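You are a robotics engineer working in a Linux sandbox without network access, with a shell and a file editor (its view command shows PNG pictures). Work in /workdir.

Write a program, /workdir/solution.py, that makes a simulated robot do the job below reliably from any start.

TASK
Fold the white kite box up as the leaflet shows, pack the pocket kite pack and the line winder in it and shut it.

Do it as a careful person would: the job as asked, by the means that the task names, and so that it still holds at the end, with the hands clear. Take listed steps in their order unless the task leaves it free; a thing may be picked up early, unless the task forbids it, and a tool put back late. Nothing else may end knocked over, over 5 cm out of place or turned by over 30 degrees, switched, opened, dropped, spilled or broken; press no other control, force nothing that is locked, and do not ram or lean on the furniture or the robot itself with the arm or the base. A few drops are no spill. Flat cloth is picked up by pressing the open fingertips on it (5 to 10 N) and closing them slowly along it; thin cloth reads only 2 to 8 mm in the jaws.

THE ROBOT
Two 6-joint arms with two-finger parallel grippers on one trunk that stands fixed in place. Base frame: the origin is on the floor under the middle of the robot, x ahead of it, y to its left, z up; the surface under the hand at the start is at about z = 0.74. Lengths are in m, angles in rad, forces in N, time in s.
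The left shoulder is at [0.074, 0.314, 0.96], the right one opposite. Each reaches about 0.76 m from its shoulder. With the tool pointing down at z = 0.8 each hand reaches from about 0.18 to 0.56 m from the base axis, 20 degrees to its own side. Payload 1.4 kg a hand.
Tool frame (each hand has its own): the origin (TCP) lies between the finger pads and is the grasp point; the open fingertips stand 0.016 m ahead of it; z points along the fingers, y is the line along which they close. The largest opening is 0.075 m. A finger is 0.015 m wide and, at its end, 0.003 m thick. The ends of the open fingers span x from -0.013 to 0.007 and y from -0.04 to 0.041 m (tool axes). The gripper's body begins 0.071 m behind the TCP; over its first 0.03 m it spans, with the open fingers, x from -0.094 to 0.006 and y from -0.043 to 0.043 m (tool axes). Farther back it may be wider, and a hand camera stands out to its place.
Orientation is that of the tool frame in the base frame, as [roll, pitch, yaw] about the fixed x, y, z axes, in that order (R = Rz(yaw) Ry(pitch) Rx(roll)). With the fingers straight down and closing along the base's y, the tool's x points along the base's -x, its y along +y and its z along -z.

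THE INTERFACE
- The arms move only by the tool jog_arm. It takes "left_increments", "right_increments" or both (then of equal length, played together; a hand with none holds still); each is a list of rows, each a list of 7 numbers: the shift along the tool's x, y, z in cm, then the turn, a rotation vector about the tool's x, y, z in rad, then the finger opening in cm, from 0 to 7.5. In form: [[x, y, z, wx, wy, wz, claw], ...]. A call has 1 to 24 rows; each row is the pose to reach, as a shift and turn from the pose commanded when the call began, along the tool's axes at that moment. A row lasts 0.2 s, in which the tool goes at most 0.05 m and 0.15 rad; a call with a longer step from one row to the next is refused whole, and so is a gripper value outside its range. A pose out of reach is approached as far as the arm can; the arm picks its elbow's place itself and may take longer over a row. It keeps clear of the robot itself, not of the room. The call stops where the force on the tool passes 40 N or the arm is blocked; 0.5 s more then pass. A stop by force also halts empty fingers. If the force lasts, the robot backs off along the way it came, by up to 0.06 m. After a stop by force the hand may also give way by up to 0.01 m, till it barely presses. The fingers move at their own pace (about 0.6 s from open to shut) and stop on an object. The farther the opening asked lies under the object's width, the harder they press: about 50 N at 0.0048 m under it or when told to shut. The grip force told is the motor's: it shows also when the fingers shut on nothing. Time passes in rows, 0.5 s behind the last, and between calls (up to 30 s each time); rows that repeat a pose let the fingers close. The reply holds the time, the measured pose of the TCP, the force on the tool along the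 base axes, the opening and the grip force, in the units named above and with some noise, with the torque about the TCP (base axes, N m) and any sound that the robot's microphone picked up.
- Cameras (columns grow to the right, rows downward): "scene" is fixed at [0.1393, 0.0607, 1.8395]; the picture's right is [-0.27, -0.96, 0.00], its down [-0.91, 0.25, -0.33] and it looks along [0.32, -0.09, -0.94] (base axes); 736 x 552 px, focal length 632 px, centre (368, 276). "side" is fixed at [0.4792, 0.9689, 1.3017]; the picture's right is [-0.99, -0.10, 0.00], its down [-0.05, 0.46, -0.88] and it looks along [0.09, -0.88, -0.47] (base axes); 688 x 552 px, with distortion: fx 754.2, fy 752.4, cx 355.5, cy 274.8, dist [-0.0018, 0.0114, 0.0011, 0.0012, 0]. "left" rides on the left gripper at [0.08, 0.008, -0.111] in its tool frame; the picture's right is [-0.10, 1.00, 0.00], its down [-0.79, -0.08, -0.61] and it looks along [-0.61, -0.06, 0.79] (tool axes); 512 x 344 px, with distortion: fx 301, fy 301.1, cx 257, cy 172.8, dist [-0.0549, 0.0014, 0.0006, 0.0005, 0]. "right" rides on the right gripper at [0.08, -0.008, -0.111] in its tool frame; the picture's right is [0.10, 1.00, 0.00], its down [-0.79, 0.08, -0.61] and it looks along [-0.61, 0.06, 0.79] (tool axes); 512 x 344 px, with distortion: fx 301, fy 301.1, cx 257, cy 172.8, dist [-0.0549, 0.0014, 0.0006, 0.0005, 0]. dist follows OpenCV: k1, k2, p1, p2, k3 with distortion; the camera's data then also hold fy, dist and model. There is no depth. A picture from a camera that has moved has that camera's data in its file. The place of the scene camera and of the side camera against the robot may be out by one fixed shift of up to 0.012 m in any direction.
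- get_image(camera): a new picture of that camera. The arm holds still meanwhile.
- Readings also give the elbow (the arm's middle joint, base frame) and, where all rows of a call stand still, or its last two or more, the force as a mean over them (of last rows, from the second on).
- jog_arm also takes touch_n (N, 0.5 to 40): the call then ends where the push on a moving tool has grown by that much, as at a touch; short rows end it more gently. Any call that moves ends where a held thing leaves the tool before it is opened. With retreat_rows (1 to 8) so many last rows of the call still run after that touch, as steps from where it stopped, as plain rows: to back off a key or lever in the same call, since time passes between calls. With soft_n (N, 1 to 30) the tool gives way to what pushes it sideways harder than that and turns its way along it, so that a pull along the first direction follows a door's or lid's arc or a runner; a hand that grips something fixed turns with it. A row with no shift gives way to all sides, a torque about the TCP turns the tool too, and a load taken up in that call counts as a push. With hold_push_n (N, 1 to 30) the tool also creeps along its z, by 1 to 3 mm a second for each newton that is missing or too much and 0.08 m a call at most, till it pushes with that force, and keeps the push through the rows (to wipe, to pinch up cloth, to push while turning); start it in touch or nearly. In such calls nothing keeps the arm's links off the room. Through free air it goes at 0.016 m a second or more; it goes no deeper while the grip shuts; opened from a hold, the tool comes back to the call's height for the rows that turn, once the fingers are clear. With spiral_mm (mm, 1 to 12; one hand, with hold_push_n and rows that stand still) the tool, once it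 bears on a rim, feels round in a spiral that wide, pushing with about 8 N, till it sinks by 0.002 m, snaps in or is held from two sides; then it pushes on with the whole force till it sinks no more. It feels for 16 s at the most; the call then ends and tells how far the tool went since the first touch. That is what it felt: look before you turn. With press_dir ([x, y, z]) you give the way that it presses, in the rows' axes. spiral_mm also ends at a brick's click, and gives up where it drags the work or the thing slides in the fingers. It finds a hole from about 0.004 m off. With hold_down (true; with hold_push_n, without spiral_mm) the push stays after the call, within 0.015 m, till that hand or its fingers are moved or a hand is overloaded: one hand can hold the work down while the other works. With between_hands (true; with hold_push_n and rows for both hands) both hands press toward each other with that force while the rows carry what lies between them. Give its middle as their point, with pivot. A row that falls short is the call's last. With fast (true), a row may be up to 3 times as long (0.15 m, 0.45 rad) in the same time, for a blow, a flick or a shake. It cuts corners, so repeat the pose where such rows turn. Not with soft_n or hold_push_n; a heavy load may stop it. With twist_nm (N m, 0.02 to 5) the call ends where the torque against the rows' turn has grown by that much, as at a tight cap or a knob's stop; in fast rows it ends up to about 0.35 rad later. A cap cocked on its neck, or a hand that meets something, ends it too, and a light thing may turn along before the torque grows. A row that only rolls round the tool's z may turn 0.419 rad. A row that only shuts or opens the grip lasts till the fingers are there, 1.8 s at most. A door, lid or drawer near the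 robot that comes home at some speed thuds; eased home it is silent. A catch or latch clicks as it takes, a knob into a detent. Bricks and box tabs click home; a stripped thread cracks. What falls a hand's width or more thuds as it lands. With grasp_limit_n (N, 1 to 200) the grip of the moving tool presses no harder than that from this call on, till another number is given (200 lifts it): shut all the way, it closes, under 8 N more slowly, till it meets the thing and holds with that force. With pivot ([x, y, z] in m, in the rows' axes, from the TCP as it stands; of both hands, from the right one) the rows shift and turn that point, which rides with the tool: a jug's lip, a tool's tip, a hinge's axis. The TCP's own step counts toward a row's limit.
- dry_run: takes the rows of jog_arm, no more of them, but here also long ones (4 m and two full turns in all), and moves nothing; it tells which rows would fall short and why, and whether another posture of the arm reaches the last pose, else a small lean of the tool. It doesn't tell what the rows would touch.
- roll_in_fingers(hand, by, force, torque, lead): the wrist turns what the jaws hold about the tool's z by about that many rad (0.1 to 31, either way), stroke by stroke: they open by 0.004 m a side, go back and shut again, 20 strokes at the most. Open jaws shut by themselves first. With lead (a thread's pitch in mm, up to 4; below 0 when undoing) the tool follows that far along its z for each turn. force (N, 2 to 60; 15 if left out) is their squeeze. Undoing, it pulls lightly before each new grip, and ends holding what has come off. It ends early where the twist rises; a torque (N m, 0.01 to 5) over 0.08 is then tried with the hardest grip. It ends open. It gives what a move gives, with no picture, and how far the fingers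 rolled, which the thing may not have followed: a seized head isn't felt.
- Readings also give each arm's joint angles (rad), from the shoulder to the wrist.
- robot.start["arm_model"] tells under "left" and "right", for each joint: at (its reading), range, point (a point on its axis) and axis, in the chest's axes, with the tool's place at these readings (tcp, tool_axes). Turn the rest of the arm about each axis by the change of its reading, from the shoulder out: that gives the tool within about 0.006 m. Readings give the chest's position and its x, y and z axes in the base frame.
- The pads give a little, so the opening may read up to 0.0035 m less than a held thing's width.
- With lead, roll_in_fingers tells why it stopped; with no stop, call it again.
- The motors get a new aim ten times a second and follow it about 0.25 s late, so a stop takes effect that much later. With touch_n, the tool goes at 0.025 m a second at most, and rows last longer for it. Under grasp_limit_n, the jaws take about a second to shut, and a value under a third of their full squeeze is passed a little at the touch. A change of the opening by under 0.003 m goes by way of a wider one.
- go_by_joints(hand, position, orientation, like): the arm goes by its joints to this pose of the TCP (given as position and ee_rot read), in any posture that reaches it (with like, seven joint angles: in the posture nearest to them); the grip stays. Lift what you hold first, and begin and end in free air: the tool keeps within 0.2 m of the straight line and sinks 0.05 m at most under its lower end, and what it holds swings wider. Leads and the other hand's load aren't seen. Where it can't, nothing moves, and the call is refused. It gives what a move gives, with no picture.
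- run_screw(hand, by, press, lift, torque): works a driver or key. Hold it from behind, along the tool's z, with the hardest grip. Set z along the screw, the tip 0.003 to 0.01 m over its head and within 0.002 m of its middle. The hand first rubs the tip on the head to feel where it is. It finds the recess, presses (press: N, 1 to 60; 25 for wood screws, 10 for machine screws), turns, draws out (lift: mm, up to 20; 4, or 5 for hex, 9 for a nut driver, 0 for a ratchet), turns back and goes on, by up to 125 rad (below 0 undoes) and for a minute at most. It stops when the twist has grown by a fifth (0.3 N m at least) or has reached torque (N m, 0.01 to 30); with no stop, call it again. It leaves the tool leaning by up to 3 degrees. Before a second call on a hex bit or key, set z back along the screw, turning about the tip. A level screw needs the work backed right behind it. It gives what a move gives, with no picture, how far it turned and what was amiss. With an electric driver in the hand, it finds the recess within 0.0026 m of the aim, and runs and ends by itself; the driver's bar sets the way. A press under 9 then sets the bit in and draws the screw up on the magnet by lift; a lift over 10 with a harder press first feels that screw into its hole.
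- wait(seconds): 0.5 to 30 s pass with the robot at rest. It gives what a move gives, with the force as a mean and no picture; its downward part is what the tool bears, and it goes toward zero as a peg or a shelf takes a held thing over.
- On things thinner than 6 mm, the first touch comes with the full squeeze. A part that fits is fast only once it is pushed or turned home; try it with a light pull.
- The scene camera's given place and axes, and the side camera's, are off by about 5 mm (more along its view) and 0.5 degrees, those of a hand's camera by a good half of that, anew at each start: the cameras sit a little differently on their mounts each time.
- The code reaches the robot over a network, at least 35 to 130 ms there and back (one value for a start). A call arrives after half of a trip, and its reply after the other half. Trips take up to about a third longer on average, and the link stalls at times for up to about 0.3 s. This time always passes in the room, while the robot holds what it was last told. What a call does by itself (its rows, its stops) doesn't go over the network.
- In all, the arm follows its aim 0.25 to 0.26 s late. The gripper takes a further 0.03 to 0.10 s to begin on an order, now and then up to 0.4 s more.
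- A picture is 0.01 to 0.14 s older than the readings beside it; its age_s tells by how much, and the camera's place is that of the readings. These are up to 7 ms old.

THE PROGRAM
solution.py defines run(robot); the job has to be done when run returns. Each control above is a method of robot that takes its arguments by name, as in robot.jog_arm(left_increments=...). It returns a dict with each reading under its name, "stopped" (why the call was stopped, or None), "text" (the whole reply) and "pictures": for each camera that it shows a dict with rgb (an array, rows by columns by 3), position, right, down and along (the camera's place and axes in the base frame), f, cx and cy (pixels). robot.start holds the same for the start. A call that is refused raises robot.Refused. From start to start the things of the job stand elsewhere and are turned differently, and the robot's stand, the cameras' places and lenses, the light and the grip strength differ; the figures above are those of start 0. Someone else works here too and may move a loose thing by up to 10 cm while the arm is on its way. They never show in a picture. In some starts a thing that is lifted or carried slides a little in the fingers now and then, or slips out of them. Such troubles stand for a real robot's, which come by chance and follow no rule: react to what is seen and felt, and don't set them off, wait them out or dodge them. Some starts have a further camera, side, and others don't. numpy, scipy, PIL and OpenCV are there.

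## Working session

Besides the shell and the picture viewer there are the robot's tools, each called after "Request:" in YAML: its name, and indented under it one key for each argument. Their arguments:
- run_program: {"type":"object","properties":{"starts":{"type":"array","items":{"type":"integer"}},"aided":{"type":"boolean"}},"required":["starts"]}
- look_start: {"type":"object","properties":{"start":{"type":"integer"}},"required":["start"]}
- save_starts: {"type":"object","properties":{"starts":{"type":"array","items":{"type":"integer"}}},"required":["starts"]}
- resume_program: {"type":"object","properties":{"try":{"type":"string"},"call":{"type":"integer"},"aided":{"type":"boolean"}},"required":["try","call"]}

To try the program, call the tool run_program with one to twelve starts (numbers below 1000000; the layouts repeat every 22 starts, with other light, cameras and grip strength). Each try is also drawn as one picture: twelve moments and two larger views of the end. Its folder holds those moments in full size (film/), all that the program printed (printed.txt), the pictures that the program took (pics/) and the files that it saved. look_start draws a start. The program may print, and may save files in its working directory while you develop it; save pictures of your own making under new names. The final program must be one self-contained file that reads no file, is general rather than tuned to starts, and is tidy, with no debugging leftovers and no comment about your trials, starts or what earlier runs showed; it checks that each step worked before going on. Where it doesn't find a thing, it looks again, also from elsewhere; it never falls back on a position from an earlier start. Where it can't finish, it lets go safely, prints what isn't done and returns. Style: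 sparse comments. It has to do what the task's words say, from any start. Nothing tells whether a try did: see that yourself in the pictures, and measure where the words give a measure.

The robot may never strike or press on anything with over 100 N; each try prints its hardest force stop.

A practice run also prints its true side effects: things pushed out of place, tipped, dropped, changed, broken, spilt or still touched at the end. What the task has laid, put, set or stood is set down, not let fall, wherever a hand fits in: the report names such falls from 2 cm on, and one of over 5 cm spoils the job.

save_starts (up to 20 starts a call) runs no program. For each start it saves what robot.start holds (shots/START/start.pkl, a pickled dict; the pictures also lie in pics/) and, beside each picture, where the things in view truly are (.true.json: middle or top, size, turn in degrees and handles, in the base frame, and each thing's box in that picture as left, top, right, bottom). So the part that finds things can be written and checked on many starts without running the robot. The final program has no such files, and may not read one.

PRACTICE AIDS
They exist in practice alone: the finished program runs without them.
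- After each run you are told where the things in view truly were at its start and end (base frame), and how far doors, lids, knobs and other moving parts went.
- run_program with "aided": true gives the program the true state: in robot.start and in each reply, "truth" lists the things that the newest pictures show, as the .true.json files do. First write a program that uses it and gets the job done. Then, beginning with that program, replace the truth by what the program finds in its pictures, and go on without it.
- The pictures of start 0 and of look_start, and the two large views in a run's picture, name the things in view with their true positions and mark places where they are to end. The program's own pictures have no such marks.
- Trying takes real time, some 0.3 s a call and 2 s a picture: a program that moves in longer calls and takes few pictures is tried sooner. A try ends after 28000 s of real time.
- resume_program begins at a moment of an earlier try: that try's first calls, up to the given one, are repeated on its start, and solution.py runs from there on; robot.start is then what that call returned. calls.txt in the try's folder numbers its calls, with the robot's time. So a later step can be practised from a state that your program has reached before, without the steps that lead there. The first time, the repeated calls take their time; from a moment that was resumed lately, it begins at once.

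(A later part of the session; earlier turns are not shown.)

Request:
run_program:
  starts: [1,2,4,5,6,7,8,9]
  aided: true

```text
start 1: the program ran to its end; ended at 573 s after 260 calls; force stops 0; side effects: gift box is still touched; picture: runs/068_start1/film.png
truly, at the start (base frame, m): white kite box middle [0.491, 0.003, 0.741], turned 115.0 degrees; pocket kite pack middle [0.455, 0.335, 0.749], turned 33.0 degrees; white kite box inside top [0.487, 0.001, 0.743], turned 115.0 degrees; line winder middle [0.341, -0.37, 0.748], turned -158.0 degrees; white kite box lid middle [0.336, -0.068, 0.741], turned to -0.0 degrees (shut 90.0, open 0.0); white kite box tuck flap middle [0.262, -0.101, 0.741], turned to -0.0 degrees (shut 90.0, open 0.0); white kite box left lid wing middle [0.378, -0.162, 0.741], turned to 0.0 degrees (shut 90.0, open 0.0); white kite box right back ear middle [0.366, 0.072, 0.741], turned to 0.0 degrees (shut 90.0, open 0.0); white kite box right lid wing middle [0.292, 0.026, 0.741], turned to 0.0 degrees (shut 90.0, open 0.0); white kite box back wall middle [0.412, -0.033, 0.741], turned to -0.0 degrees (shut 90.0, open 0.0); white kite box right wall top middle [0.426, 0.145, 0.741], turned to 0.0 degrees (shut 90.0, open 0.0); white kite box right inner wall middle [0.412, 0.174, 0.741], turned to 0.0 degrees (shut 90.0, open 0.0); white kite box right outer wall middle [0.44, 0.115, 0.741], turned to -0.0 degrees (shut 90.0, open 0.0); white kite box left back ear middle [0.462, -0.137, 0.741], turned to 0.0 degrees (shut 90.0, open 0.0); white kite box right front ear middle [0.52, 0.143, 0.741], turned to -0.0 degrees (shut 90.0, open 0.0); white kite box left outer wall middle [0.542, -0.109, 0.741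], turned to -0.0 degrees (shut 90.0, open 0.0)
truly, at the end (base frame, m): white kite box middle [0.401, 0.001, 0.741], turned -90.0 degrees; pocket kite pack middle [0.443, 0.382, 0.749], turned 33.0 degrees; white kite box inside top [0.405, 0.001, 0.743], turned -90.0 degrees; line winder middle [0.341, -0.37, 0.748], turned -158.0 degrees; white kite box right wall top middle [0.4, -0.155, 0.742], turned to -0.0 degrees (shut 90.0, open 0.0); white kite box front wall middle [0.34, 0.001, 0.77], turned to 80.3 degrees (shut 90.0, open 0.0); white kite box left outer wall middle [0.402, 0.124, 0.742], turned to 0.0 degrees (shut 90.0, open 0.0); white kite box right front ear middle [0.364, -0.09, 0.773], turned to 86.4 degrees (shut 90.0, open 0.0); white kite box right inner wall middle [0.4, -0.187, 0.742], turned to -0.0 degrees (shut 90.0, open 0.0); white kite box right outer wall middle [0.401, -0.122, 0.742], turned to 0.1 degrees (shut 90.0, open 0.0); white kite box back wall middle [0.465, 0.001, 0.77], turned to 75.5 degrees (shut 90.0, open 0.0); white kite box left front ear middle [0.335, 0.116, 0.768], turned to -11.4 degrees (shut 90.0, open 0.0); white kite box left back ear middle [0.466, 0.116, 0.769], turned to -1.1 degrees (shut 90.0, open 0.0); white kite box left wall top middle [0.402, 0.157, 0.742], turned to -0.0 degrees (shut 90.0, open 0.0); white kite box right back ear middle [0.465, -0.114, 0.769], turned to -1.1 degrees (shut 90.0, open 0.0); white kite box right lid wing middle [0.485, -0.103, 0.853], turned to 0.2 degrees (shut 90.0, open 0.0)
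truly, parts that move: white kite box lid turns from 90 (shut) to 0 (open) degrees: -0 at the start, -2.7 to 5.4 on the way, 0.6 at the end; white kite box tuck flap turns from 90 (shut) to 0 (open) degrees: -0 at the start, -0.4 to 0.4 on the way, -0.4 at the end; white kite box left lid wing turns from 90 (shut) to 0 (open) degrees: 0 at the start, 0 to 0.1 on the way, 0.1 at the end; white kite box right back ear turns from 90 (shut) to 0 (open) degrees: 0 at the start, -8.4 to 0.3 on the way, -1.1 at the end; white kite box right lid wing turns from 90 (shut) to 0 (open) degrees: 0 at the start, 0 to 0.3 on the way, 0.2 at the end; white kite box back wall turns from 90 (shut) to 0 (open) degrees: -0 at the start, -0.3 to 140.2 on the way, 75.5 at the end; white kite box right wall top turns from 90 (shut) to 0 (open) degrees: 0 at the start, 0 to 0 on the way, -0 at the end; white kite box right inner wall turns from 90 (shut) to 0 (open) degrees: 0 at the start, 0 to 0 on the way, -0 at the end

start 2: the program ran to its end; ended at 435 s after 198 calls; force stops 0; side effects: none; picture: runs/068_start2/film.png
truly, at the start (base frame, m): white kite box middle [0.501, 0.173, 0.741], turned -176.0 degrees; pocket kite pack middle [0.381, 0.382, 0.749], turned -129.0 degrees; white kite box inside top [0.502, 0.169, 0.743], turned -176.0 degrees; line winder middle [0.36, -0.264, 0.748], turned -124.0 degrees; white kite box right front ear middle [0.381, 0.249, 0.741], turned to -0.0 degrees (shut 90.0, open 0.0); white kite box right lid wing middle [0.411, -0.005, 0.741], turned to 0.0 degrees (shut 90.0, open 0.0); white kite box right back ear middle [0.393, 0.08, 0.741], turned to 0.0 degrees (shut 90.0, open 0.0); white kite box right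 wall top middle [0.346, 0.162, 0.741], turned to 0.0 degrees (shut 90.0, open 0.0); white kite box right inner wall middle [0.314, 0.159, 0.741], turned to 0.0 degrees (shut 90.0, open 0.0); white kite box right outer wall middle [0.379, 0.164, 0.741], turned to -0.0 degrees (shut 90.0, open 0.0); white kite box front wall middle [0.495, 0.259, 0.741], turned to 0.0 degrees (shut 90.0, open 0.0); white kite box tuck flap middle [0.52, -0.077, 0.741], turned to -0.0 degrees (shut 90.0, open 0.0); white kite box lid middle [0.514, 0.003, 0.741], turned to -0.0 degrees (shut 90.0, open 0.0); white kite box back wall middle [0.508, 0.087, 0.741], turned to -0.0 degrees (shut 90.0, open 0.0); white kite box left front ear middle [0.61, 0.266, 0.741], turned to -0.0 degrees (shut 90.0, open 0.0); white kite box left outer wall middle [0.624, 0.182, 0.741], turned to -0.0 degrees (shut 90.0, open 0.0)
truly, at the end (base frame, m): white kite box middle [0.451, 0.027, 0.741], turned 172.0 degrees; pocket kite pack middle [0.381, 0.382, 0.749], turned -129.0 degrees; white kite box inside top [0.451, 0.023, 0.743], turned 172.0 degrees; line winder middle [0.372, -0.378, 0.748], turned -124.0 degrees; white kite box tuck flap middle [0.44, -0.06, 0.934], turned to -0.1 degrees (shut 90.0, open 0.0); white kite box lid middle [0.441, -0.047, 0.854], turned to -0.2 degrees (shut 90.0, open 0.0); white kite box right lid wing middle [0.339, -0.033, 0.855], turned to 0.1 degrees (shut 90.0, open 0.0); white kite box right front ear middle [0.347, 0.105, 0.769], turned to -11.4 degrees (shut 90.0, open 0.0); white kite box front wall middle [0.459, 0.085, 0.771], turned to 86.0 degrees (shut 90.0, open 0.0); white kite box left lid wing middle [0.544, -0.061, 0.855], turned to 0.1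 degrees (shut 90.0, open 0.0); white kite box back wall middle [0.443, -0.034, 0.771], turned to 80.9 degrees (shut 90.0, open 0.0); white kite box right back ear middle [0.329, -0.018, 0.769], turned to -1.0 degrees (shut 90.0, open 0.0); white kite box right outer wall middle [0.33, 0.043, 0.742], turned to 0.0 degrees (shut 90.0, open 0.0); white kite box right wall top middle [0.297, 0.048, 0.742], turned to 0.0 degrees (shut 90.0, open 0.0); white kite box left front ear middle [0.573, 0.074, 0.769], turned to -11.4 degrees (shut 90.0, open 0.0); white kite box right inner wall middle [0.265, 0.052, 0.742], turned to -0.0 degrees (shut 90.0, open 0.0)
truly, parts that move: white kite box right front ear turns from 90 (shut) to 0 (open) degrees: -0 at the start, -27.8 to 0.3 on the way, -11.4 at the end; white kite box right lid wing turns from 90 (shut) to 0 (open) degrees: 0 at the start, 0 to 0.1 on the way, 0.1 at the end; white kite box right back ear turns from 90 (shut) to 0 (open) degrees: 0 at the start, -11.4 to 0.2 on the way, -1 at the end; white kite box right wall top turns from 90 (shut) to 0 (open) degrees: 0 at the start, 0 to 0 on the way, 0 at the end; white kite box right inner wall turns from 90 (shut) to 0 (open) degrees: 0 at the start, 0 to 0 on the way, -0 at the end; white kite box right outer wall turns from 90 (shut) to 0 (open) degrees: -0 at the start, -0 to 1.4 on the way, 0 at the end; white kite box front wall turns from 90 (shut) to 0 (open) degrees: 0 at the start, 0 to 148.4 on the way, 86 at the end; white kite box tuck flap turns from 90 (shut) to 0 (open) degrees: -0 at the start, -0.1 to 0.7 on the way, -0.1 at the end

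start 4: the program ran to its end; ended at 521 s after 236 calls; force stops 0; side effects: gift box is still touched; picture: runs/068_start4/film.png
truly, at the start (base frame, m): white kite box middle [0.513, 0.078, 0.741], turned 20.0 degrees; pocket kite pack middle [0.412, 0.502, 0.749], turned 44.0 degrees; white kite box inside top [0.511, 0.081, 0.743], turned 20.0 degrees; line winder middle [0.557, -0.159, 0.748], turned 125.0 degrees; white kite box left lid wing middle [0.356, 0.203, 0.741], turned to 0.0 degrees (shut 90.0, open 0.0); white kite box left back ear middle [0.376, 0.117, 0.741], turned to 0.0 degrees (shut 90.0, open 0.0); white kite box lid middle [0.454, 0.238, 0.741], turned to -0.0 degrees (shut 90.0, open 0.0); white kite box tuck flap middle [0.426, 0.313, 0.741], turned to -0.0 degrees (shut 90.0, open 0.0); white kite box back wall middle [0.483, 0.158, 0.741], turned to -0.0 degrees (shut 90.0, open 0.0); white kite box left outer wall middle [0.397, 0.035, 0.741], turned to -0.0 degrees (shut 90.0, open 0.0); white kite box left wall top middle [0.366, 0.024, 0.741], turned to 0.0 degrees (shut 90.0, open 0.0); white kite box left inner wall middle [0.336, 0.013, 0.741], turned to 0.0 degrees (shut 90.0, open 0.0); white kite box right lid wing middle [0.551, 0.274, 0.741], turned to 0.0 degrees (shut 90.0, open 0.0); white kite box right back ear middle [0.591, 0.197, 0.741], turned to 0.0 degrees (shut 90.0, open 0.0); white kite box left front ear middle [0.434, -0.042, 0.741], turned to -0.0 degrees (shut 90.0, open 0.0); white kite box front wall middle [0.542, -0.003, 0.741], turned to 0.0 degrees (shut 90.0, open 0.0)
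truly, at the end (base frame, m): white kite box middle [0.463, 0.166, 0.741], turned 161.0 degrees; pocket kite pack middle [0.412, 0.502, 0.749], turned 44.0 degrees; white kite box inside top [0.462, 0.162, 0.743], turned 161.0 degrees; line winder middle [0.492, -0.379, 0.748], turned 124.0 degrees; white kite box front wall middle [0.483, 0.221, 0.771], turned to 85.9 degrees (shut 90.0, open 0.0); white kite box back wall middle [0.439, 0.096, 0.766], turned to 54.4 degrees (shut 90.0, open 0.0); white kite box right outer wall middle [0.347, 0.207, 0.741], turned to 0.0 degrees (shut 90.0, open 0.0); white kite box right front ear middle [0.377, 0.264, 0.769], turned to -13.1 degrees (shut 90.0, open 0.0); white kite box right back ear middle [0.331, 0.135, 0.764], turned to 0.1 degrees (shut 90.0, open 0.0); white kite box right wall top middle [0.316, 0.217, 0.742], turned to 0.3 degrees (shut 90.0, open 0.0); white kite box left front ear middle [0.592, 0.189, 0.769], turned to -13.1 degrees (shut 90.0, open 0.0); white kite box left outer wall middle [0.579, 0.126, 0.742], turned to 0.0 degrees (shut 90.0, open 0.0); white kite box lid middle [0.423, 0.05, 0.834], turned to 0.6 degrees (shut 90.0, open 0.0); white kite box right inner wall middle [0.286, 0.228, 0.742], turned to 0.2 degrees (shut 90.0, open 0.0); white kite box left back ear middle [0.548, 0.06, 0.764], turned to 0.1 degrees (shut 90.0, open 0.0); white kite box right lid wing middle [0.325, 0.084, 0.835], turned to 0.0 degrees (shut 90.0, open 0.0)
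truly, parts that move: white kite box left lid wing turns from 90 (shut) to 0 (open) degrees: 0 at the start, 0 to 0.2 on the way, 0.1 at the end; white kite box left back ear turns from 90 (shut) to 0 (open) degrees: 0 at the start, -0.3 to 0.1 on the way, 0.1 at the end; white kite box lid turns from 90 (shut) to 0 (open) degrees: -0 at the start, -0.1 to 7.1 on the way, 0.6 at the end; white kite box tuck flap turns from 90 (shut) to 0 (open) degrees: -0 at the start, -103 to 0.2 on the way, -48.6 at the end; white kite box back wall turns from 90 (shut) to 0 (open) degrees: -0 at the start, -0 to 115.9 on the way, 54.4 at the end; white kite box left outer wall turns from 90 (shut) to 0 (open) degrees: -0 at the start, -0 to 2.9 on the way, 0 at the end; white kite box left wall top turns from 90 (shut) to 0 (open) degrees: 0 at the start, -0.1 to 0.3 on the way, -0 at the end; white kite box left inner wall turns from 90 (shut) to 0 (open) degrees: 0 at the start, 0 to 0.1 on the way, 0.1 at the end

start 5: the program ran to its end; ended at 564 s after 259 calls; force stops 1, the hardest at 40 N; side effects: none; picture: runs/068_start5/film.png
truly, at the start (base frame, m): white kite box middle [0.469, -0.062, 0.741], turned 14.0 degrees; pocket kite pack middle [0.368, 0.363, 0.749], turned -12.0 degrees; white kite box inside top [0.468, -0.059, 0.743], turned 14.0 degrees; line winder middle [0.439, -0.333, 0.748], turned -47.0 degrees; white kite box left lid wing middle [0.326, 0.078, 0.741], turned to 0.0 degrees (shut 90.0, open 0.0); white kite box tuck flap middle [0.407, 0.181, 0.741], turned to -0.0 degrees (shut 90.0, open 0.0); white kite box lid middle [0.427, 0.103, 0.741], turned to -0.0 degrees (shut 90.0, open 0.0); white kite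 box left back ear middle [0.337, -0.008, 0.741], turned to 0.0 degrees (shut 90.0, open 0.0); white kite box left inner wall middle [0.286, -0.108, 0.741], turned to 0.0 degrees (shut 90.0, open 0.0); white kite box left wall top middle [0.318, -0.101, 0.741], turned to 0.0 degrees (shut 90.0, open 0.0); white kite box left outer wall middle [0.35, -0.092, 0.741], turned to -0.0 degrees (shut 90.0, open 0.0); white kite box left front ear middle [0.378, -0.173, 0.741], turned to -0.0 degrees (shut 90.0, open 0.0); white kite box back wall middle [0.448, 0.021, 0.741], turned to -0.0 degrees (shut 90.0, open 0.0); white kite box right lid wing middle [0.527, 0.129, 0.741], turned to 0.0 degrees (shut 90.0, open 0.0); white kite box front wall middle [0.49, -0.146, 0.741], turned to 0.0 degrees (shut 90.0, open 0.0); white kite box right back ear middle [0.56, 0.048, 0.741], turned to 0.0 degrees (shut 90.0, open 0.0)
truly, at the end (base frame, m): white kite box middle [0.479, -0.085, 0.741], turned 148.0 degrees; pocket kite pack middle [0.368, 0.363, 0.749], turned -12.0 degrees; white kite box inside top [0.477, -0.089, 0.743], turned 148.0 degrees; line winder middle [0.429, -0.381, 0.748], turned -47.0 degrees; white kite box tuck flap middle [0.395, -0.219, 0.891], turned to -67.1 degrees (shut 90.0, open 0.0); white kite box lid middle [0.422, -0.177, 0.843], turned to 0.7 degrees (shut 90.0, open 0.0); white kite box left lid wing middle [0.51, -0.232, 0.844], turned to 0.1 degrees (shut 90.0, open 0.0); white kite box right lid wing middle [0.334, -0.122, 0.844], turned to 0.1 degrees (shut 90.0, open 0.0); white kite box back wall middle [0.442, -0.145, 0.768], turned to 63.0 degrees (shut 90.0, open 0.0); white kite box left back ear middle [0.54, -0.205,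 0.767], turned to 0.1 degrees (shut 90.0, open 0.0); white kite box right back ear middle [0.345, -0.083, 0.767], turned to 0.2 degrees (shut 90.0, open 0.0); white kite box right front ear middle [0.415, 0.029, 0.769], turned to -9.2 degrees (shut 90.0, open 0.0); white kite box front wall middle [0.51, -0.035, 0.771], turned to 83.3 degrees (shut 90.0, open 0.0); white kite box left outer wall middle [0.583, -0.151, 0.742], turned to 0.0 degrees (shut 90.0, open 0.0); white kite box right outer wall middle [0.374, -0.02, 0.742], turned to 0.0 degrees (shut 90.0, open 0.0); white kite box right inner wall middle [0.319, 0.014, 0.742], turned to 0.1 degrees (shut 90.0, open 0.0)
truly, parts that move: white kite box left lid wing turns from 90 (shut) to 0 (open) degrees: 0 at the start, 0 to 0.2 on the way, 0.1 at the end; white kite box tuck flap turns from 90 (shut) to 0 (open) degrees: -0 at the start, -140 to 0.2 on the way, -67.1 at the end; white kite box lid turns from 90 (shut) to 0 (open) degrees: -0 at the start, -2 to 6.5 on the way, 0.7 at the end; white kite box left back ear turns from 90 (shut) to 0 (open) degrees: 0 at the start, 0 to 0.3 on the way, 0.1 at the end; white kite box left inner wall turns from 90 (shut) to 0 (open) degrees: 0 at the start, 0 to 0.2 on the way, 0.1 at the end; white kite box left wall top turns from 90 (shut) to 0 (open) degrees: 0 at the start, -0.2 to 0 on the way, -0.1 at the end; white kite box left outer wall turns from 90 (shut) to 0 (open) degrees: -0 at the start, -0 to 2.5 on the way, 0 at the end; white kite box left front ear turns from 90 (shut) to 0 (open) degrees: -0 at the start, -29.6 to 0.2 on the way, -10.2 at the end

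start 6: the program ran to its end; ended at 549 s after 243 calls; force stops 0; side effects: gift box is still touched; picture: runs/068_start6/film.png
truly, at the start (base frame, m): white kite box middle [0.448, -0.01, 0.741], turned -98.0 degrees; pocket kite pack middle [0.464, 0.352, 0.749], turned 8.0 degrees; white kite box inside top [0.452, -0.01, 0.743], turned -98.0 degrees; line winder middle [0.512, -0.401, 0.748], turned -127.0 degrees; white kite box right front ear middle [0.348, -0.111, 0.741], turned to -0.0 degrees (shut 90.0, open 0.0); white kite box right wall top middle [0.426, -0.164, 0.741], turned to 0.0 degrees (shut 90.0, open 0.0); white kite box right inner wall middle [0.421, -0.196, 0.741], turned to 0.0 degrees (shut 90.0, open 0.0); white kite box right outer wall middle [0.43, -0.132, 0.741], turned to -0.0 degrees (shut 90.0, open 0.0); white kite box front wall middle [0.363, 0.002, 0.741], turned to 0.0 degrees (shut 90.0, open 0.0); white kite box right back ear middle [0.515, -0.136, 0.741], turned to 0.0 degrees (shut 90.0, open 0.0); white kite box back wall middle [0.533, -0.022, 0.741], turned to -0.0 degrees (shut 90.0, open 0.0); white kite box left front ear middle [0.38, 0.116, 0.741], turned to -0.0 degrees (shut 90.0, open 0.0); white kite box right lid wing middle [0.603, -0.137, 0.741], turned to 0.0 degrees (shut 90.0, open 0.0); white kite box left outer wall middle [0.465, 0.112, 0.741], turned to -0.0 degrees (shut 90.0, open 0.0); white kite box lid middle [0.617, -0.034, 0.741], turned to -0.0 degrees (shut 90.0, open 0.0); white kite box left inner wall middle [0.475, 0.176, 0.741], turned to 0.0 degrees (shut 90.0, open 0.0)
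truly, at the end (base frame, m): white kite box middle [0.433, 0.132, 0.741], turned -165.0 degrees; pocket kite pack middle [0.464, 0.352, 0.749], turned 8.0 degrees; white kite box inside top [0.434, 0.128, 0.743], turned -165.0 degrees; line winder middle [0.512, -0.401, 0.748], turned -127.0 degrees; white kite box front wall middle [0.418, 0.19, 0.771], turned to 83.7 degrees (shut 90.0, open 0.0); white kite box back wall middle [0.449, 0.071, 0.77], turned to 77.2 degrees (shut 90.0, open 0.0); white kite box right outer wall middle [0.314, 0.101, 0.741], turned to 0.0 degrees (shut 90.0, open 0.0); white kite box right front ear middle [0.306, 0.166, 0.769], turned to -12.9 degrees (shut 90.0, open 0.0); white kite box right back ear middle [0.338, 0.042, 0.769], turned to -1.2 degrees (shut 90.0, open 0.0); white kite box right wall top middle [0.282, 0.092, 0.742], turned to -0.0 degrees (shut 90.0, open 0.0); white kite box lid middle [0.453, 0.054, 0.853], turned to 1.3 degrees (shut 90.0, open 0.0); white kite box left front ear middle [0.527, 0.224, 0.769], turned to -12.9 degrees (shut 90.0, open 0.0); white kite box right lid wing middle [0.353, 0.028, 0.854], turned to 0.1 degrees (shut 90.0, open 0.0); white kite box left outer wall middle [0.552, 0.163, 0.741], turned to 0.0 degrees (shut 90.0, open 0.0); white kite box right inner wall middle [0.251, 0.084, 0.741], turned to -0.0 degrees (shut 90.0, open 0.0); white kite box left back ear middle [0.56, 0.1, 0.769], turned to -1.2 degrees (shut 90.0, open 0.0)
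truly, parts that move: white kite box right front ear turns from 90 (shut) to 0 (open) degrees: -0 at the start, -29.6 to 0.3 on the way, -12.9 at the end; white kite box right wall top turns from 90 (shut) to 0 (open) degrees: 0 at the start, 0 to 0 on the way, -0 at the end; white kite box right inner wall turns from 90 (shut) to 0 (open) degrees: 0 at the start, 0 to 0 on the way, -0 at the end; white kite box right outer wall turns from 90 (shut) to 0 (open) degrees: -0 at the start, -0 to 1.8 on the way, 0 at the end; white kite box front wall turns from 90 (shut) to 0 (open) degrees: 0 at the start, 0 to 149 on the way, 83.7 at the end; white kite box right back ear turns from 90 (shut) to 0 (open) degrees: 0 at the start, -2.5 to 0.2 on the way, -1.2 at the end; white kite box back wall turns from 90 (shut) to 0 (open) degrees: -0 at the start, -0.2 to 136.2 on the way, 77.2 at the end; white kite box left front ear turns from 90 (shut) to 0 (open) degrees: -0 at the start, -29.6 to 0.3 on the way, -12.9 at the end

start 7: the program ran to its end; ended at 556 s after 257 calls; force stops 0; side effects: gift box is still touched; gift box front is still touched; picture: runs/068_start7/film.png
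truly, at the start (base frame, m): white kite box middle [0.418, 0.08, 0.741], turned -43.0 degrees; pocket kite pack middle [0.583, 0.446, 0.749], turned 68.0 degrees; white kite box inside top [0.421, 0.083, 0.743], turned -43.0 degrees; line winder middle [0.431, -0.178, 0.748], turned -129.0 degrees; white kite box front wall middle [0.36, 0.017, 0.741], turned to 0.0 degrees (shut 90.0, open 0.0); white kite box left front ear middle [0.277, 0.096, 0.741], turned to -0.0 degrees (shut 90.0, open 0.0); white kite box right front ear middle [0.445, -0.06, 0.741], turned to -0.0 degrees (shut 90.0, open 0.0); white kite box left outer wall middle [0.328, 0.164, 0.741], turned to -0.0 degrees (shut 90.0, open 0.0); white kite box right outer wall middle [0.508, -0.004, 0.741], turned to -0.0 degrees (shut 90.0, open 0.0); white kite box left wall top middle [0.304, 0.186, 0.741], turned to -0.0 degrees (shut 90.0, open 0.0); white kite box right wall top middle [0.532, -0.026, 0.741], turned to 0.0 degrees (shut 90.0, open 0.0); white kite box left inner wall middle [0.281, 0.208, 0.741], turned to 0.0 degrees (shut 90.0, open 0.0); white kite box right inner wall middle [0.556, -0.048, 0.741], turned to 0.0 degrees (shut 90.0, open 0.0); white kite box back wall middle [0.477, 0.143, 0.741], turned to -0.0 degrees (shut 90.0, open 0.0); white kite box left back ear middle [0.392, 0.22, 0.741], turned to 0.0 degrees (shut 90.0, open 0.0); white kite box right back ear middle [0.56, 0.064, 0.741], turned to 0.0 degrees (shut 90.0, open 0.0)
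truly, at the end (base frame, m): white kite box middle [0.426, 0.105, 0.741], turned -161.0 degrees; pocket kite pack middle [0.486, 0.433, 0.749], turned 69.0 degrees; white kite box inside top [0.427, 0.101, 0.743], turned -161.0 degrees; line winder middle [0.434, -0.375, 0.748], turned -129.0 degrees; white kite box front wall middle [0.407, 0.161, 0.771], turned to 83.9 degrees (shut 90.0, open 0.0); white kite box back wall middle [0.446, 0.045, 0.77], turned to 76.9 degrees (shut 90.0, open 0.0); white kite box right outer wall middle [0.31, 0.065, 0.742], turned to 0.0 degrees (shut 90.0, open 0.0); white kite box right front ear middle [0.297, 0.13, 0.769], turned to -13.1 degrees (shut 90.0, open 0.0); white kite box right back ear middle [0.338, 0.008, 0.769], turned to -1.2 degrees (shut 90.0, open 0.0); white kite box right wall top middle [0.278, 0.055, 0.742], turned to -0.1 degrees (shut 90.0, open 0.0); white kite box lid middle [0.452, 0.028, 0.853], turned to 1.1 degrees (shut 90.0, open 0.0); white kite box left front ear middle [0.513, 0.203, 0.769], turned to -13.1 degrees (shut 90.0, open 0.0); white kite box left outer wall middle [0.543, 0.144, 0.742], turned to 0.0 degrees (shut 90.0, open 0.0); white kite box right lid wing middle [0.354, -0.006, 0.854], turned to 0.2 degrees (shut 90.0, open 0.0); white kite box right inner wall middle [0.248, 0.044, 0.742], turned to 0.1 degrees (shut 90.0, open 0.0); white kite box left back ear middle [0.555, 0.081, 0.769], turned to -1.2 degrees (shut 90.0, open 0.0)
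truly, parts that move: white kite box front wall turns from 90 (shut) to 0 (open) degrees: 0 at the start, 0 to 149.1 on the way, 83.9 at the end; white kite box left front ear turns from 90 (shut) to 0 (open) degrees: -0 at the start, -29.8 to 0.3 on the way, -13.1 at the end; white kite box right front ear turns from 90 (shut) to 0 (open) degrees: -0 at the start, -29.8 to 0.1 on the way, -13.1 at the end; white kite box left outer wall turns from 90 (shut) to 0 (open) degrees: -0 at the start, -0.1 to 3.3 on the way, 0 at the end; white kite box right outer wall turns from 90 (shut) to 0 (open) degrees: -0 at the start, -0 to 2.1 on the way, 0 at the end; white kite box left wall top turns from 90 (shut) to 0 (open) degrees: -0 at the start, -0.1 to 0.3 on the way, -0.1 at the end; white kite box right wall top turns from 90 (shut) to 0 (open) degrees: 0 at the start, -0.2 to 0 on the way, -0.1 at the end; white kite box left inner wall turns from 90 (shut) to 0 (open) degrees: 0 at the start, 0 to 0.2 on the way, 0.1 at the end

start 8: the program ran to its end; ended at 460 s after 209 calls; force stops 0; side effects: none; picture: runs/068_start8/film.png
truly, at the start (base frame, m): white kite box middle [0.46, -0.092, 0.741], turned -180.0 degrees; pocket kite pack middle [0.373, 0.3, 0.749], turned 114.0 degrees; white kite box inside top [0.46, -0.096, 0.743], turned -180.0 degrees; line winder middle [0.396, -0.495, 0.748], turned -19.0 degrees; white kite box right lid wing middle [0.358, -0.264, 0.741], turned to 0.0 degrees (shut 90.0, open 0.0); white kite box right back ear middle [0.346, -0.178, 0.741], turned to 0.0 degrees (shut 90.0, open 0.0); white kite box right front ear middle [0.345, -0.008, 0.741], turned to -0.0 degrees (shut 90.0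, open 0.0); white kite box right inner wall middle [0.272, -0.093, 0.741], turned to -0.0 degrees (shut 90.0, open 0.0); white kite box right wall top middle [0.304, -0.093, 0.741], turned to -0.0 degrees (shut 90.0, open 0.0); white kite box lid middle [0.461, -0.263, 0.741], turned to -0.0 degrees (shut 90.0, open 0.0); white kite box right outer wall middle [0.337, -0.093, 0.741], turned to -0.0 degrees (shut 90.0, open 0.0); white kite box back wall middle [0.461, -0.178, 0.741], turned to -0.0 degrees (shut 90.0, open 0.0); white kite box tuck flap middle [0.462, -0.343, 0.741], turned to -0.0 degrees (shut 90.0, open 0.0); white kite box front wall middle [0.459, -0.006, 0.741], turned to 0.0 degrees (shut 90.0, open 0.0); white kite box left lid wing middle [0.565, -0.263, 0.741], turned to 0.0 degrees (shut 90.0, open 0.0); white kite box left back ear middle [0.576, -0.176, 0.741], turned to 0.0 degrees (shut 90.0, open 0.0)
truly, at the end (base frame, m): white kite box middle [0.429, 0.018, 0.741], turned 168.0 degrees; pocket kite pack middle [0.383, 0.381, 0.749], turned 114.0 degrees; white kite box inside top [0.428, 0.014, 0.743], turned 168.0 degrees; line winder middle [0.396, -0.495, 0.748], turned -19.0 degrees; white kite box tuck flap middle [0.412, -0.061, 0.935], turned to -1.3 degrees (shut 90.0, open 0.0); white kite box lid middle [0.414, -0.051, 0.855], turned to -0.3 degrees (shut 90.0, open 0.0); white kite box left lid wing middle [0.516, -0.073, 0.855], turned to 0.1 degrees (shut 90.0, open 0.0); white kite box right lid wing middle [0.313, -0.03, 0.855], turned to 0.2 degrees (shut 90.0, open 0.0); white kite box right front ear middle [0.33, 0.104, 0.769], turned to -12.1 degrees (shut 90.0, open 0.0); white kite box front wall middle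 [0.441, 0.075, 0.771], turned to 85.7 degrees (shut 90.0, open 0.0); white kite box back wall middle [0.416, -0.041, 0.771], turned to 83.1 degrees (shut 90.0, open 0.0); white kite box left back ear middle [0.528, -0.067, 0.769], turned to -5.5 degrees (shut 90.0, open 0.0); white kite box right back ear middle [0.304, -0.019, 0.769], turned to -5.5 degrees (shut 90.0, open 0.0); white kite box right outer wall middle [0.309, 0.043, 0.742], turned to 0.0 degrees (shut 90.0, open 0.0); white kite box right wall top middle [0.276, 0.05, 0.742], turned to 0.0 degrees (shut 90.0, open 0.0); white kite box left front ear middle [0.554, 0.057, 0.769], turned to -12.1 degrees (shut 90.0, open 0.0)
truly, parts that move: white kite box right lid wing turns from 90 (shut) to 0 (open) degrees: 0 at the start, 0 to 0.2 on the way, 0.2 at the end; white kite box right back ear turns from 90 (shut) to 0 (open) degrees: 0 at the start, -18.7 to 0.2 on the way, -5.5 at the end; white kite box right front ear turns from 90 (shut) to 0 (open) degrees: -0 at the start, -28.5 to 0.6 on the way, -12.1 at the end; white kite box right inner wall turns from 90 (shut) to 0 (open) degrees: -0 at the start, -0 to -0 on the way, -0 at the end; white kite box right wall top turns from 90 (shut) to 0 (open) degrees: -0 at the start, -0 to -0 on the way, 0 at the end; white kite box lid turns from 90 (shut) to 0 (open) degrees: -0 at the start, -5.8 to 5.7 on the way, -0.3 at the end; white kite box right outer wall turns from 90 (shut) to 0 (open) degrees: -0 at the start, -0 to 2.1 on the way, 0 at the end; white kite box back wall turns from 90 (shut) to 0 (open) degrees: -0 at the start, -0 to 144.6 on the way, 83.1 at the end

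start 9: the program ran to its end; ended at 472 s after 211 calls; force stops 0; side effects: gift box is still touched; gift box front is still touched; picture: runs/068_start9/film.png
truly, at the start (base frame, m): white kite box middle [0.503, 0.064, 0.741], turned 177.0 degrees; pocket kite pack middle [0.536, 0.404, 0.749], turned -58.0 degrees; white kite box inside top [0.503, 0.06, 0.743], turned 177.0 degrees; line winder middle [0.378, -0.269, 0.748], turned -20.0 degrees; white kite box right lid wing middle [0.392, -0.102, 0.741], turned to 0.0 degrees (shut 90.0, open 0.0); white kite box right back ear middle [0.385, -0.015, 0.741], turned to 0.0 degrees (shut 90.0, open 0.0); white kite box right inner wall middle [0.315, 0.073, 0.741], turned to 0.0 degrees (shut 90.0, open 0.0); white kite box right wall top middle [0.348, 0.071, 0.741], turned to 0.0 degrees (shut 90.0, open 0.0); white kite box right outer wall middle [0.38, 0.07, 0.741], turned to -0.0 degrees (shut 90.0, open 0.0); white kite box lid middle [0.495, -0.106, 0.741], turned to -0.0 degrees (shut 90.0, open 0.0); white kite box back wall middle [0.499, -0.022, 0.741], turned to -0.0 degrees (shut 90.0, open 0.0); white kite box tuck flap middle [0.492, -0.187, 0.741], turned to -0.0 degrees (shut 90.0, open 0.0); white kite box right front ear middle [0.393, 0.154, 0.741], turned to -0.0 degrees (shut 90.0, open 0.0); white kite box front wall middle [0.507, 0.15, 0.741], turned to 0.0 degrees (shut 90.0, open 0.0); white kite box left lid wing middle [0.599, -0.112, 0.741], turned to 0.0 degrees (shut 90.0, open 0.0); white kite box left back ear middle [0.614, -0.026, 0.741], turned to 0.0 degrees (shut 90.0, open 0.0)
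truly, at the end (base frame, m): white kite box middle [0.43, 0.099, 0.741], turned -158.0 degrees; pocket kite pack middle [0.492, 0.389, 0.749], turned -59.0 degrees; white kite box inside top [0.431, 0.095, 0.743], turned -158.0 degrees; line winder middle [0.389, -0.376, 0.748], turned -20.0 degrees; white kite box front wall middle [0.407, 0.154, 0.771], turned to 84.3 degrees (shut 90.0, open 0.0); white kite box back wall middle [0.457, 0.034, 0.768], turned to 62.0 degrees (shut 90.0, open 0.0); white kite box right outer wall middle [0.316, 0.052, 0.742], turned to 0.1 degrees (shut 90.0, open 0.0); white kite box right front ear middle [0.3, 0.115, 0.769], turned to -12.4 degrees (shut 90.0, open 0.0); white kite box right back ear middle [0.35, -0.01, 0.766], turned to 0.2 degrees (shut 90.0, open 0.0); white kite box right wall top middle [0.286, 0.039, 0.742], turned to 0.0 degrees (shut 90.0, open 0.0); white kite box left front ear middle [0.511, 0.202, 0.769], turned to -12.4 degrees (shut 90.0, open 0.0); white kite box left outer wall middle [0.543, 0.146, 0.742], turned to 0.0 degrees (shut 90.0, open 0.0); white kite box lid middle [0.472, -0.002, 0.843], turned to 1.1 degrees (shut 90.0, open 0.0); white kite box right inner wall middle [0.256, 0.027, 0.742], turned to -0.0 degrees (shut 90.0, open 0.0); white kite box left back ear middle [0.563, 0.078, 0.766], turned to 0.1 degrees (shut 90.0, open 0.0); white kite box right lid wing middle [0.376, -0.042, 0.843], turned to 0.2 degrees (shut 90.0, open 0.0)
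truly, parts that move: white kite box right lid wing turns from 90 (shut) to 0 (open) degrees: 0 at the start, 0 to 0.2 on the way, 0.2 at the end; white kite box right back ear turns from 90 (shut) to 0 (open) degrees: 0 at the start, 0 to 0.3 on the way, 0.2 at the end; white kite box right inner wall turns from 90 (shut) to 0 (open) degrees: 0 at the start, 0 to 0 on the way, -0 at the end; white kite box right wall top turns from 90 (shut) to 0 (open) degrees: 0 at the start, 0 to 0 on the way, 0 at the end; white kite box right outer wall turns from 90 (shut) to 0 (open) degrees: -0 at the start, -0 to 2 on the way, 0.1 at the end; white kite box lid turns from 90 (shut) to 0 (open) degrees: -0 at the start, -2.8 to 4 on the way, 1.1 at the end; white kite box back wall turns from 90 (shut) to 0 (open) degrees: -0 at the start, -0 to 116.5 on the way, 62 at the end; white kite box tuck flap turns from 90 (shut) to 0 (open) degrees: -0 at the start, -23.1 to 0.1 on the way, -21.3 at the end
```

```bash
cd /workdir; for r in runs/068_*; do echo == $r; grep -A1 "FAILED\|DONE" $r/log.txt | cut -c1-200; done
```

```text
== runs/068_start1
FAILED 258 Trouble("a pose is out of the right hand's reach") ['fold_ears:1602', 'fold_ear:1194', 'new:1763', 'travel:828']
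    [401, 1] -90 front=80 back=76 fe+=86
== runs/068_start2
FAILED 196 Trouble("a pose is out of the right hand's reach") ['square_up:1583', 'slide:1173', 'new:1763', 'travel:828']
    [451, 27] 172 
== runs/068_start4
FAILED 234 Trouble('a stroke is out of reach') ['raise_back:1577', 'push_back_wall:1147', 'best_flip:1049', 'pick:1045']
    [463, 166] 161 
== runs/068_start5
FAILED 257 Trouble("a pose is out of the left hand's reach") ['raise_back:1571', 'hold:1103', 'new:1763', 'travel:828']
    [479, -85] 148 
== runs/068_start6
FAILED 241 Trouble('a stroke is out of reach') ['raise_back:1577', 'push_back_wall:1147', 'best_flip:1049', 'pick:1045']
    [433, 132] -165 
== runs/068_start7
FAILED 255 Trouble('a stroke is out of reach') ['raise_back:1577', 'push_back_wall:1147', 'best_flip:1049', 'pick:1045']
    [426, 105] -161 front=84
== runs/068_start8
FAILED 207 Trouble("a pose is out of the right hand's reach") ['square_up:1583', 'slide:1173', 'new:1763', 'travel:828']
    [429, 18] 168 
== runs/068_start9
FAILED 209 Trouble('a stroke is out of reach') ['raise_back:1577', 'push_back_wall:1147', 'best_flip:1049', 'pick:1045']
    [430, 99] -158 
```

```bash
cd /workdir; for s in 1 2 4 6 9; do echo == $s; sed -n '/state1/,$p' runs/068_start$s/log.txt | cut -c1-150 | grep -v "^==" | head -24; done
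```

```text
== 1
138 raise_front [440, 86] 157 e[-2, -1]+0 front=31 q0.91
151 raise_front [446, 91] 158 e[-2, -2]-0 front=87 fe+=-12 fe-=-12 q0.90
160   tipped [438, 72] 158 tilt 51 front=84 back=51 o+=2 o-=2
      l tip [ 47.1   9.7 112.5] aim [ 45.   14.1 117. ] F [-0.4  1.7  0.3] w 2.7
      r tip [-29.4  67.7   6.3] aim [-30.   69.5   5. ] F [ -2.   -4.  -16.7] w 0.0
172 raise_back [441, 43] 163 tilt 21 e[-2, 1]+0 front=87(+8) back=21(-21) o-=1 q0.52
  TRACKFAIL front back
181   pushed [442, 47] 163 
      l tip [  34.9 -164.1   87.5] aim [  34.6 -163.4   87.9] F [0. 0. 0.] w 0.0
      r tip [39.5 35.3  5.5] aim [35.  10.6 26.3] F [ -0.7  -3.8 -10.7] w 0.0
188 raise_back [441, 43] 163 tilt 22 e[-2, 1]+0 back=22(+66) be-=0(-12) q0.00
  TRACKFAIL be- back
200   pushed [430, 9] 172 
      l tip [  30.4 -118.    86.7] aim [  30.  -116.2   87.9] F [-0.2 -0.   0. ] w 0.0
      r tip [41.4 37.2  5.6] aim [35.  10.6 26.3] F [ -1.   -3.9 -10.9] w 0.0
207 raise_back [430, 7] 172 tilt 20 e[9, 37]-9 back=20(+67) be+=0(-12) be-=0(-12) q0.00
  TRACKFAIL be+ be- back T
218   pushed [431, 15] 171 front=85 back=139 be+=-5 o+=0 be-=-5
      l tip [  30.5 -117.9   84.8] aim [  30.  -116.2   87.9] F [ 0.4 -0.2  1.1] w 0.0
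      r tip [34.6 30.9 22. ] aim [35.  10.6 26.3] F [ -0.1  -4.4 -14.7] w 0.0
225 raise_back [438, 83] -173 e[-2, -2]-1 back=80 be+=-1 q0.80
238 square_up [413, 28] -115 e[-2, 0]-0 be-=-1 q0.86
250 square_up [401, 1] -90 e[-2, -1]-0  q0.87
FAILED 258 Trouble("a pose is out of the right hand's reach") ['fold_ears:1602', 'fold_ear:1194', 'new:1763', 'travel:828']
== 2
110 raise_front [444, 89] 163 e[-11, 4]+0 front=27 q0.91
123 raise_front [451, 94] 163 e[-11, 4]+1 front=87 fe+=-12 fe-=-12 q0.91
132   tipped [445, 74] 164 tilt 51 front=85 back=50 o-=2
      l tip [ 46.7   9.4 111.7] aim [ 45.   14.2 116.8] F [-1.7  2.2  0.4] w 2.5
      r tip [-27.8  70.2   4.5] aim [-30.   69.5   5. ] F [ -1.9  -3.1 -16.4] w 0.0
144 raise_back [457, 38] 167 tilt 21 e[-9, 8]+1 front=87(+10) back=21(-21) o-=0 q0.50
  TRACKFAIL back front
152   pushed [458, 42] 167 
      l tip [  47.1 -169.1   87. ] aim [  46.  -167.4   87.9] F [-1.  -0.  -0.2] w 0.0
      r tip [44.1 39.2  4.6] aim [35.  10.6 26.3] F [ -1.4  -4.6 -11.8] w 0.0
159 raise_back [457, 38] 167 tilt 22 e[-9, 8]+1 back=22(+66) be+=0(-12) q0.00
  TRACKFAIL back be+
170   pushed [449, 3] 174 
      l tip [  30.6 -119.2   87.8] aim [  30.  -116.2   87.9] F [-1.2  0.2 -0.7] w 0.0
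      r tip [45.9 40.8  4.8] aim [35.  10.6 26.3] F [ -1.5  -4.3 -11.1] w 0.0
177 raise_back [449, 0] 173 tilt 20 e[-1, 46]-5 back=20(+67) be+=0(-12) be-=0(-12) q0.00
  TRACKFAIL be- back be+ T
188   pushed [449, 5] 174 back=140 be+=-6 be-=-6
      l tip [  29.6 -117.9   86.4] aim [  30.  -116.2   87.9] F [ 0.9 -0.3  1.1] w 0.0
      r tip [35.3 19.9 27.6] aim [35.  10.6 26.3] F [ -1.4  -4.3 -16.3] w 0.0
195 raise_back [451, 27] 172 e[-10, 4]+1 back=81 be+=-1 q0.78
FAILED 196 Trouble("a pose is out of the right hand's reach") ['square_up:1583', 'slide:1173', 'new:1763', 'travel:828']
    [451, 27] 172 
== 4
143 raise_front [431, 81] 155 e[-2, 3]+0 front=28 q0.90
156 raise_front [437, 84] 155 e[-2, 3]+0 front=87 fe+=-13 fe-=-13 q0.86
165   tipped [427, 65] 155 tilt 51 back=50 o+=2 o-=3
      l tip [ 48.1   9.6 111.1] aim [ 45.   14.5 116.5] F [-0.6  1.6  0.2] w 2.6
      r tip [-29.8  68.6   5.2] aim [-30.   69.5   5. ] F [ -1.6  -3.5 -16.5] w 0.0
177 raise_back [433, 30] 159 tilt 22 e[0, 4]-0 front=87(+9) back=21(-17) o-=0 q0.45
  TRACKFAIL back front
186   pushed [435, 34] 159 
      l tip [  47.5 -169.8   87.2] aim [  45.8 -168.    87.9] F [-2.4 -0.3 -1.1] w 0.0
      r tip [38.4 35.4  4.3] aim [35.  10.6 26.3] F [ -0.8  -3.7 -10.3] w 0.0
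193 raise_back [434, 30] 159 tilt 22 e[0, 8]+0 front=87(+12) back=22(-19) be-=0(-5) q0.36
  TRACKFAIL back front
205   pushed [425, -1] 165 
      l tip [  30.9 -118.6   86.9] aim [  30.  -116.2   87.9] F [-0.4 -0.   0. ] w 0.0
      r tip [38.8 38.3  4.7] aim [35.  10.6 26.3] F [ -0.4  -4.1 -10.5] w 0.0
212 raise_back [424, -5] 165 tilt 21 e[10, 43]-6 back=21(+66) be+=0(-12) be-=0(-12) q0.00
  TRACKFAIL back be- be+ T
224   pushed [462, 161] 161 back=61 tuck=-58 o+=0
      l tip [  31.  -116.    86.2] aim [  30.  -116.2   87.9] F [ 0.1 -0.2  0.3] w 0.0
      r tip [40.4 34.3  1.5] aim [35.  10.6 26.3] F [-0.5 -2.8 -7.9] w 0.0
231 raise_back [463, 166] 161 e[-39, -171]+4 back=54(+33) tuck=-49(+49) be+=0(-12) q0.00
  TRACKFAIL back be+ tuck T
FAILED 234 Trouble('a stroke is out of reach') ['raise_back:1577', 'push_back_wall:1147', 'best_flip:1049', 'pick:1045']
    [463, 166] 161 
== 6
135 raise_front [427, 90] 164 e[-2, 2]-0 front=32 q0.93
148 raise_front [431, 89] 164 e[-3, 1]+0 front=87 fe+=-13 fe-=-13 q0.90
157   tipped [424, 69] 164 tilt 52 front=85 back=51 o-=2
      l tip [ 45.6   9.2 112.3] aim [ 45.   14.6 116.5] F [-0.2  2.2  0.4] w 2.5
      r tip [-28.3  68.9   4.2] aim [-30.   69.5   5. ] F [ -1.   -1.5 -15.2] w 0.0
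169 raise_back [439, 30] 168 tilt 22 e[-1, 7]+0 front=87(+9) back=21(-22) o-=1 q0.46
  TRACKFAIL back front
177   pushed [440, 35] 168 
      l tip [  51.6 -167.7   86. ] aim [  48.2 -169.1   87.9] F [-2.  -0.6 -0.5] w 0.0
      r tip [43.9 36.5  3.7] aim [35.  10.6 26.3] F [ -1.1  -3.8 -10. ] w 0.0
184 raise_back [439, 31] 168 tilt 22 e[-1, 6]+0 back=22(+65) be-=0(-12) q0.00
  TRACKFAIL be- back
195   pushed [433, -6] 175 
      l tip [  30.6 -115.5   89. ] aim [  30.  -116.2   87.9] F [-0.2 -0.3  0. ] w 0.0
      r tip [45.5 38.9  3.9] aim [35.  10.6 26.3] F [ -1.3  -3.7 -10.1] w 0.0
202 raise_back [433, -9] 175 tilt 21 e[5, 46]-7 back=21(+66) be+=0(-12) be-=0(-12) q0.00
  TRACKFAIL be- be+ back T
213   pushed [433, -2] 175 front=86 back=136 be+=-2 be-=-2
      l tip [  32.7 -116.1   86.5] aim [  30.  -116.2   87.9] F [ 0.  -0.4  0.1] w 0.0
      r tip [39.5 38.  14.4] aim [35.  10.6 26.3] F [ -1.1  -4.8 -13.1] w 0.0
220 raise_back [439, 56] -176 e[-2, 2]+1 back=77 q0.77
231   pushed [436, 110] -167 front=84 back=97 lid=2
      l tip [  30.6 -117.    87.5] aim [  30.  -116.2   87.9] F [ 0.  -0.   0.1] w 0.0
      r tip [48.7 32.9  1.1] aim [35.  10.6 26.3] F [-1.4 -2.6 -8.7] w 0.0
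== 9
121 raise_front [443, 81] 163 e[-5, 2]-0 front=28 q0.91
134 raise_front [451, 84] 163 e[-5, 2]-0 front=87 fe+=-12 fe-=-12 q0.90
143   tipped [444, 65] 163 tilt 50 front=85 back=50 o+=2 o-=2
      l tip [ 48.4   8.6 110.9] aim [ 45.   14.5 116.6] F [-1.7  2.6  0.2] w 2.6
      r tip [-27.3  69.3   4.5] aim [-30.   69.5   5. ] F [ -0.7  -0.9 -14.8] w 0.0
155 raise_back [456, 29] 168 tilt 21 e[-5, 6]+0 front=87(+9) back=21(-22) o-=0 q0.49
  TRACKFAIL front back
163   pushed [457, 33] 168 
      l tip [  43.6 -167.4   88.9] aim [  42.5 -167.7   87.9] F [-1.4  0.  -1. ] w 0.0
      r tip [44.5 37.1  4.5] aim [35.  10.6 26.3] F [-0.1 -2.2 -9.1] w 0.0
170 raise_back [456, 29] 168 tilt 22 e[-5, 6]+0 back=21(+66) be+=0(-12) q0.00
  TRACKFAIL be+ back
181   pushed [444, -6] 179 
      l tip [  31.7 -117.7   88.4] aim [  30.  -116.2   87.9] F [-0.9  0.1  0.1] w 0.0
      r tip [45.5 38.2  4.6] aim [35.  10.6 26.3] F [ -0.9  -3.1 -10. ] w 0.0
188 raise_back [444, -10] 179 tilt 20 e[7, 45]-11 front=85(+2) back=20(+67) be+=0(-12) be-=0(-12) q0.00
  TRACKFAIL be- be+ back T
199   pushed [431, 81] -164 back=83 lid=2 tuck=-22 o+=0
      l tip [  28.2 -118.1   89.5] aim [  30.  -116.2   87.9] F [ 1.3 -0.6  0.3] w 0.0
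      r tip [50.6 33.7  1.9] aim [35.  10.6 26.3] F [-1.3 -2.8 -8. ] w 0.0
206 raise_back [430, 99] -158 e[-5, 2]+0 back=62 tuck=-21(+21) q0.80
  TRACKFAIL tuck
FAILED 209 Trouble('a stroke is out of reach') ['raise_back:1577', 'push_back_wall:1147', 'best_flip:1049', 'pick:1045']
    [430, 99] -158 
```

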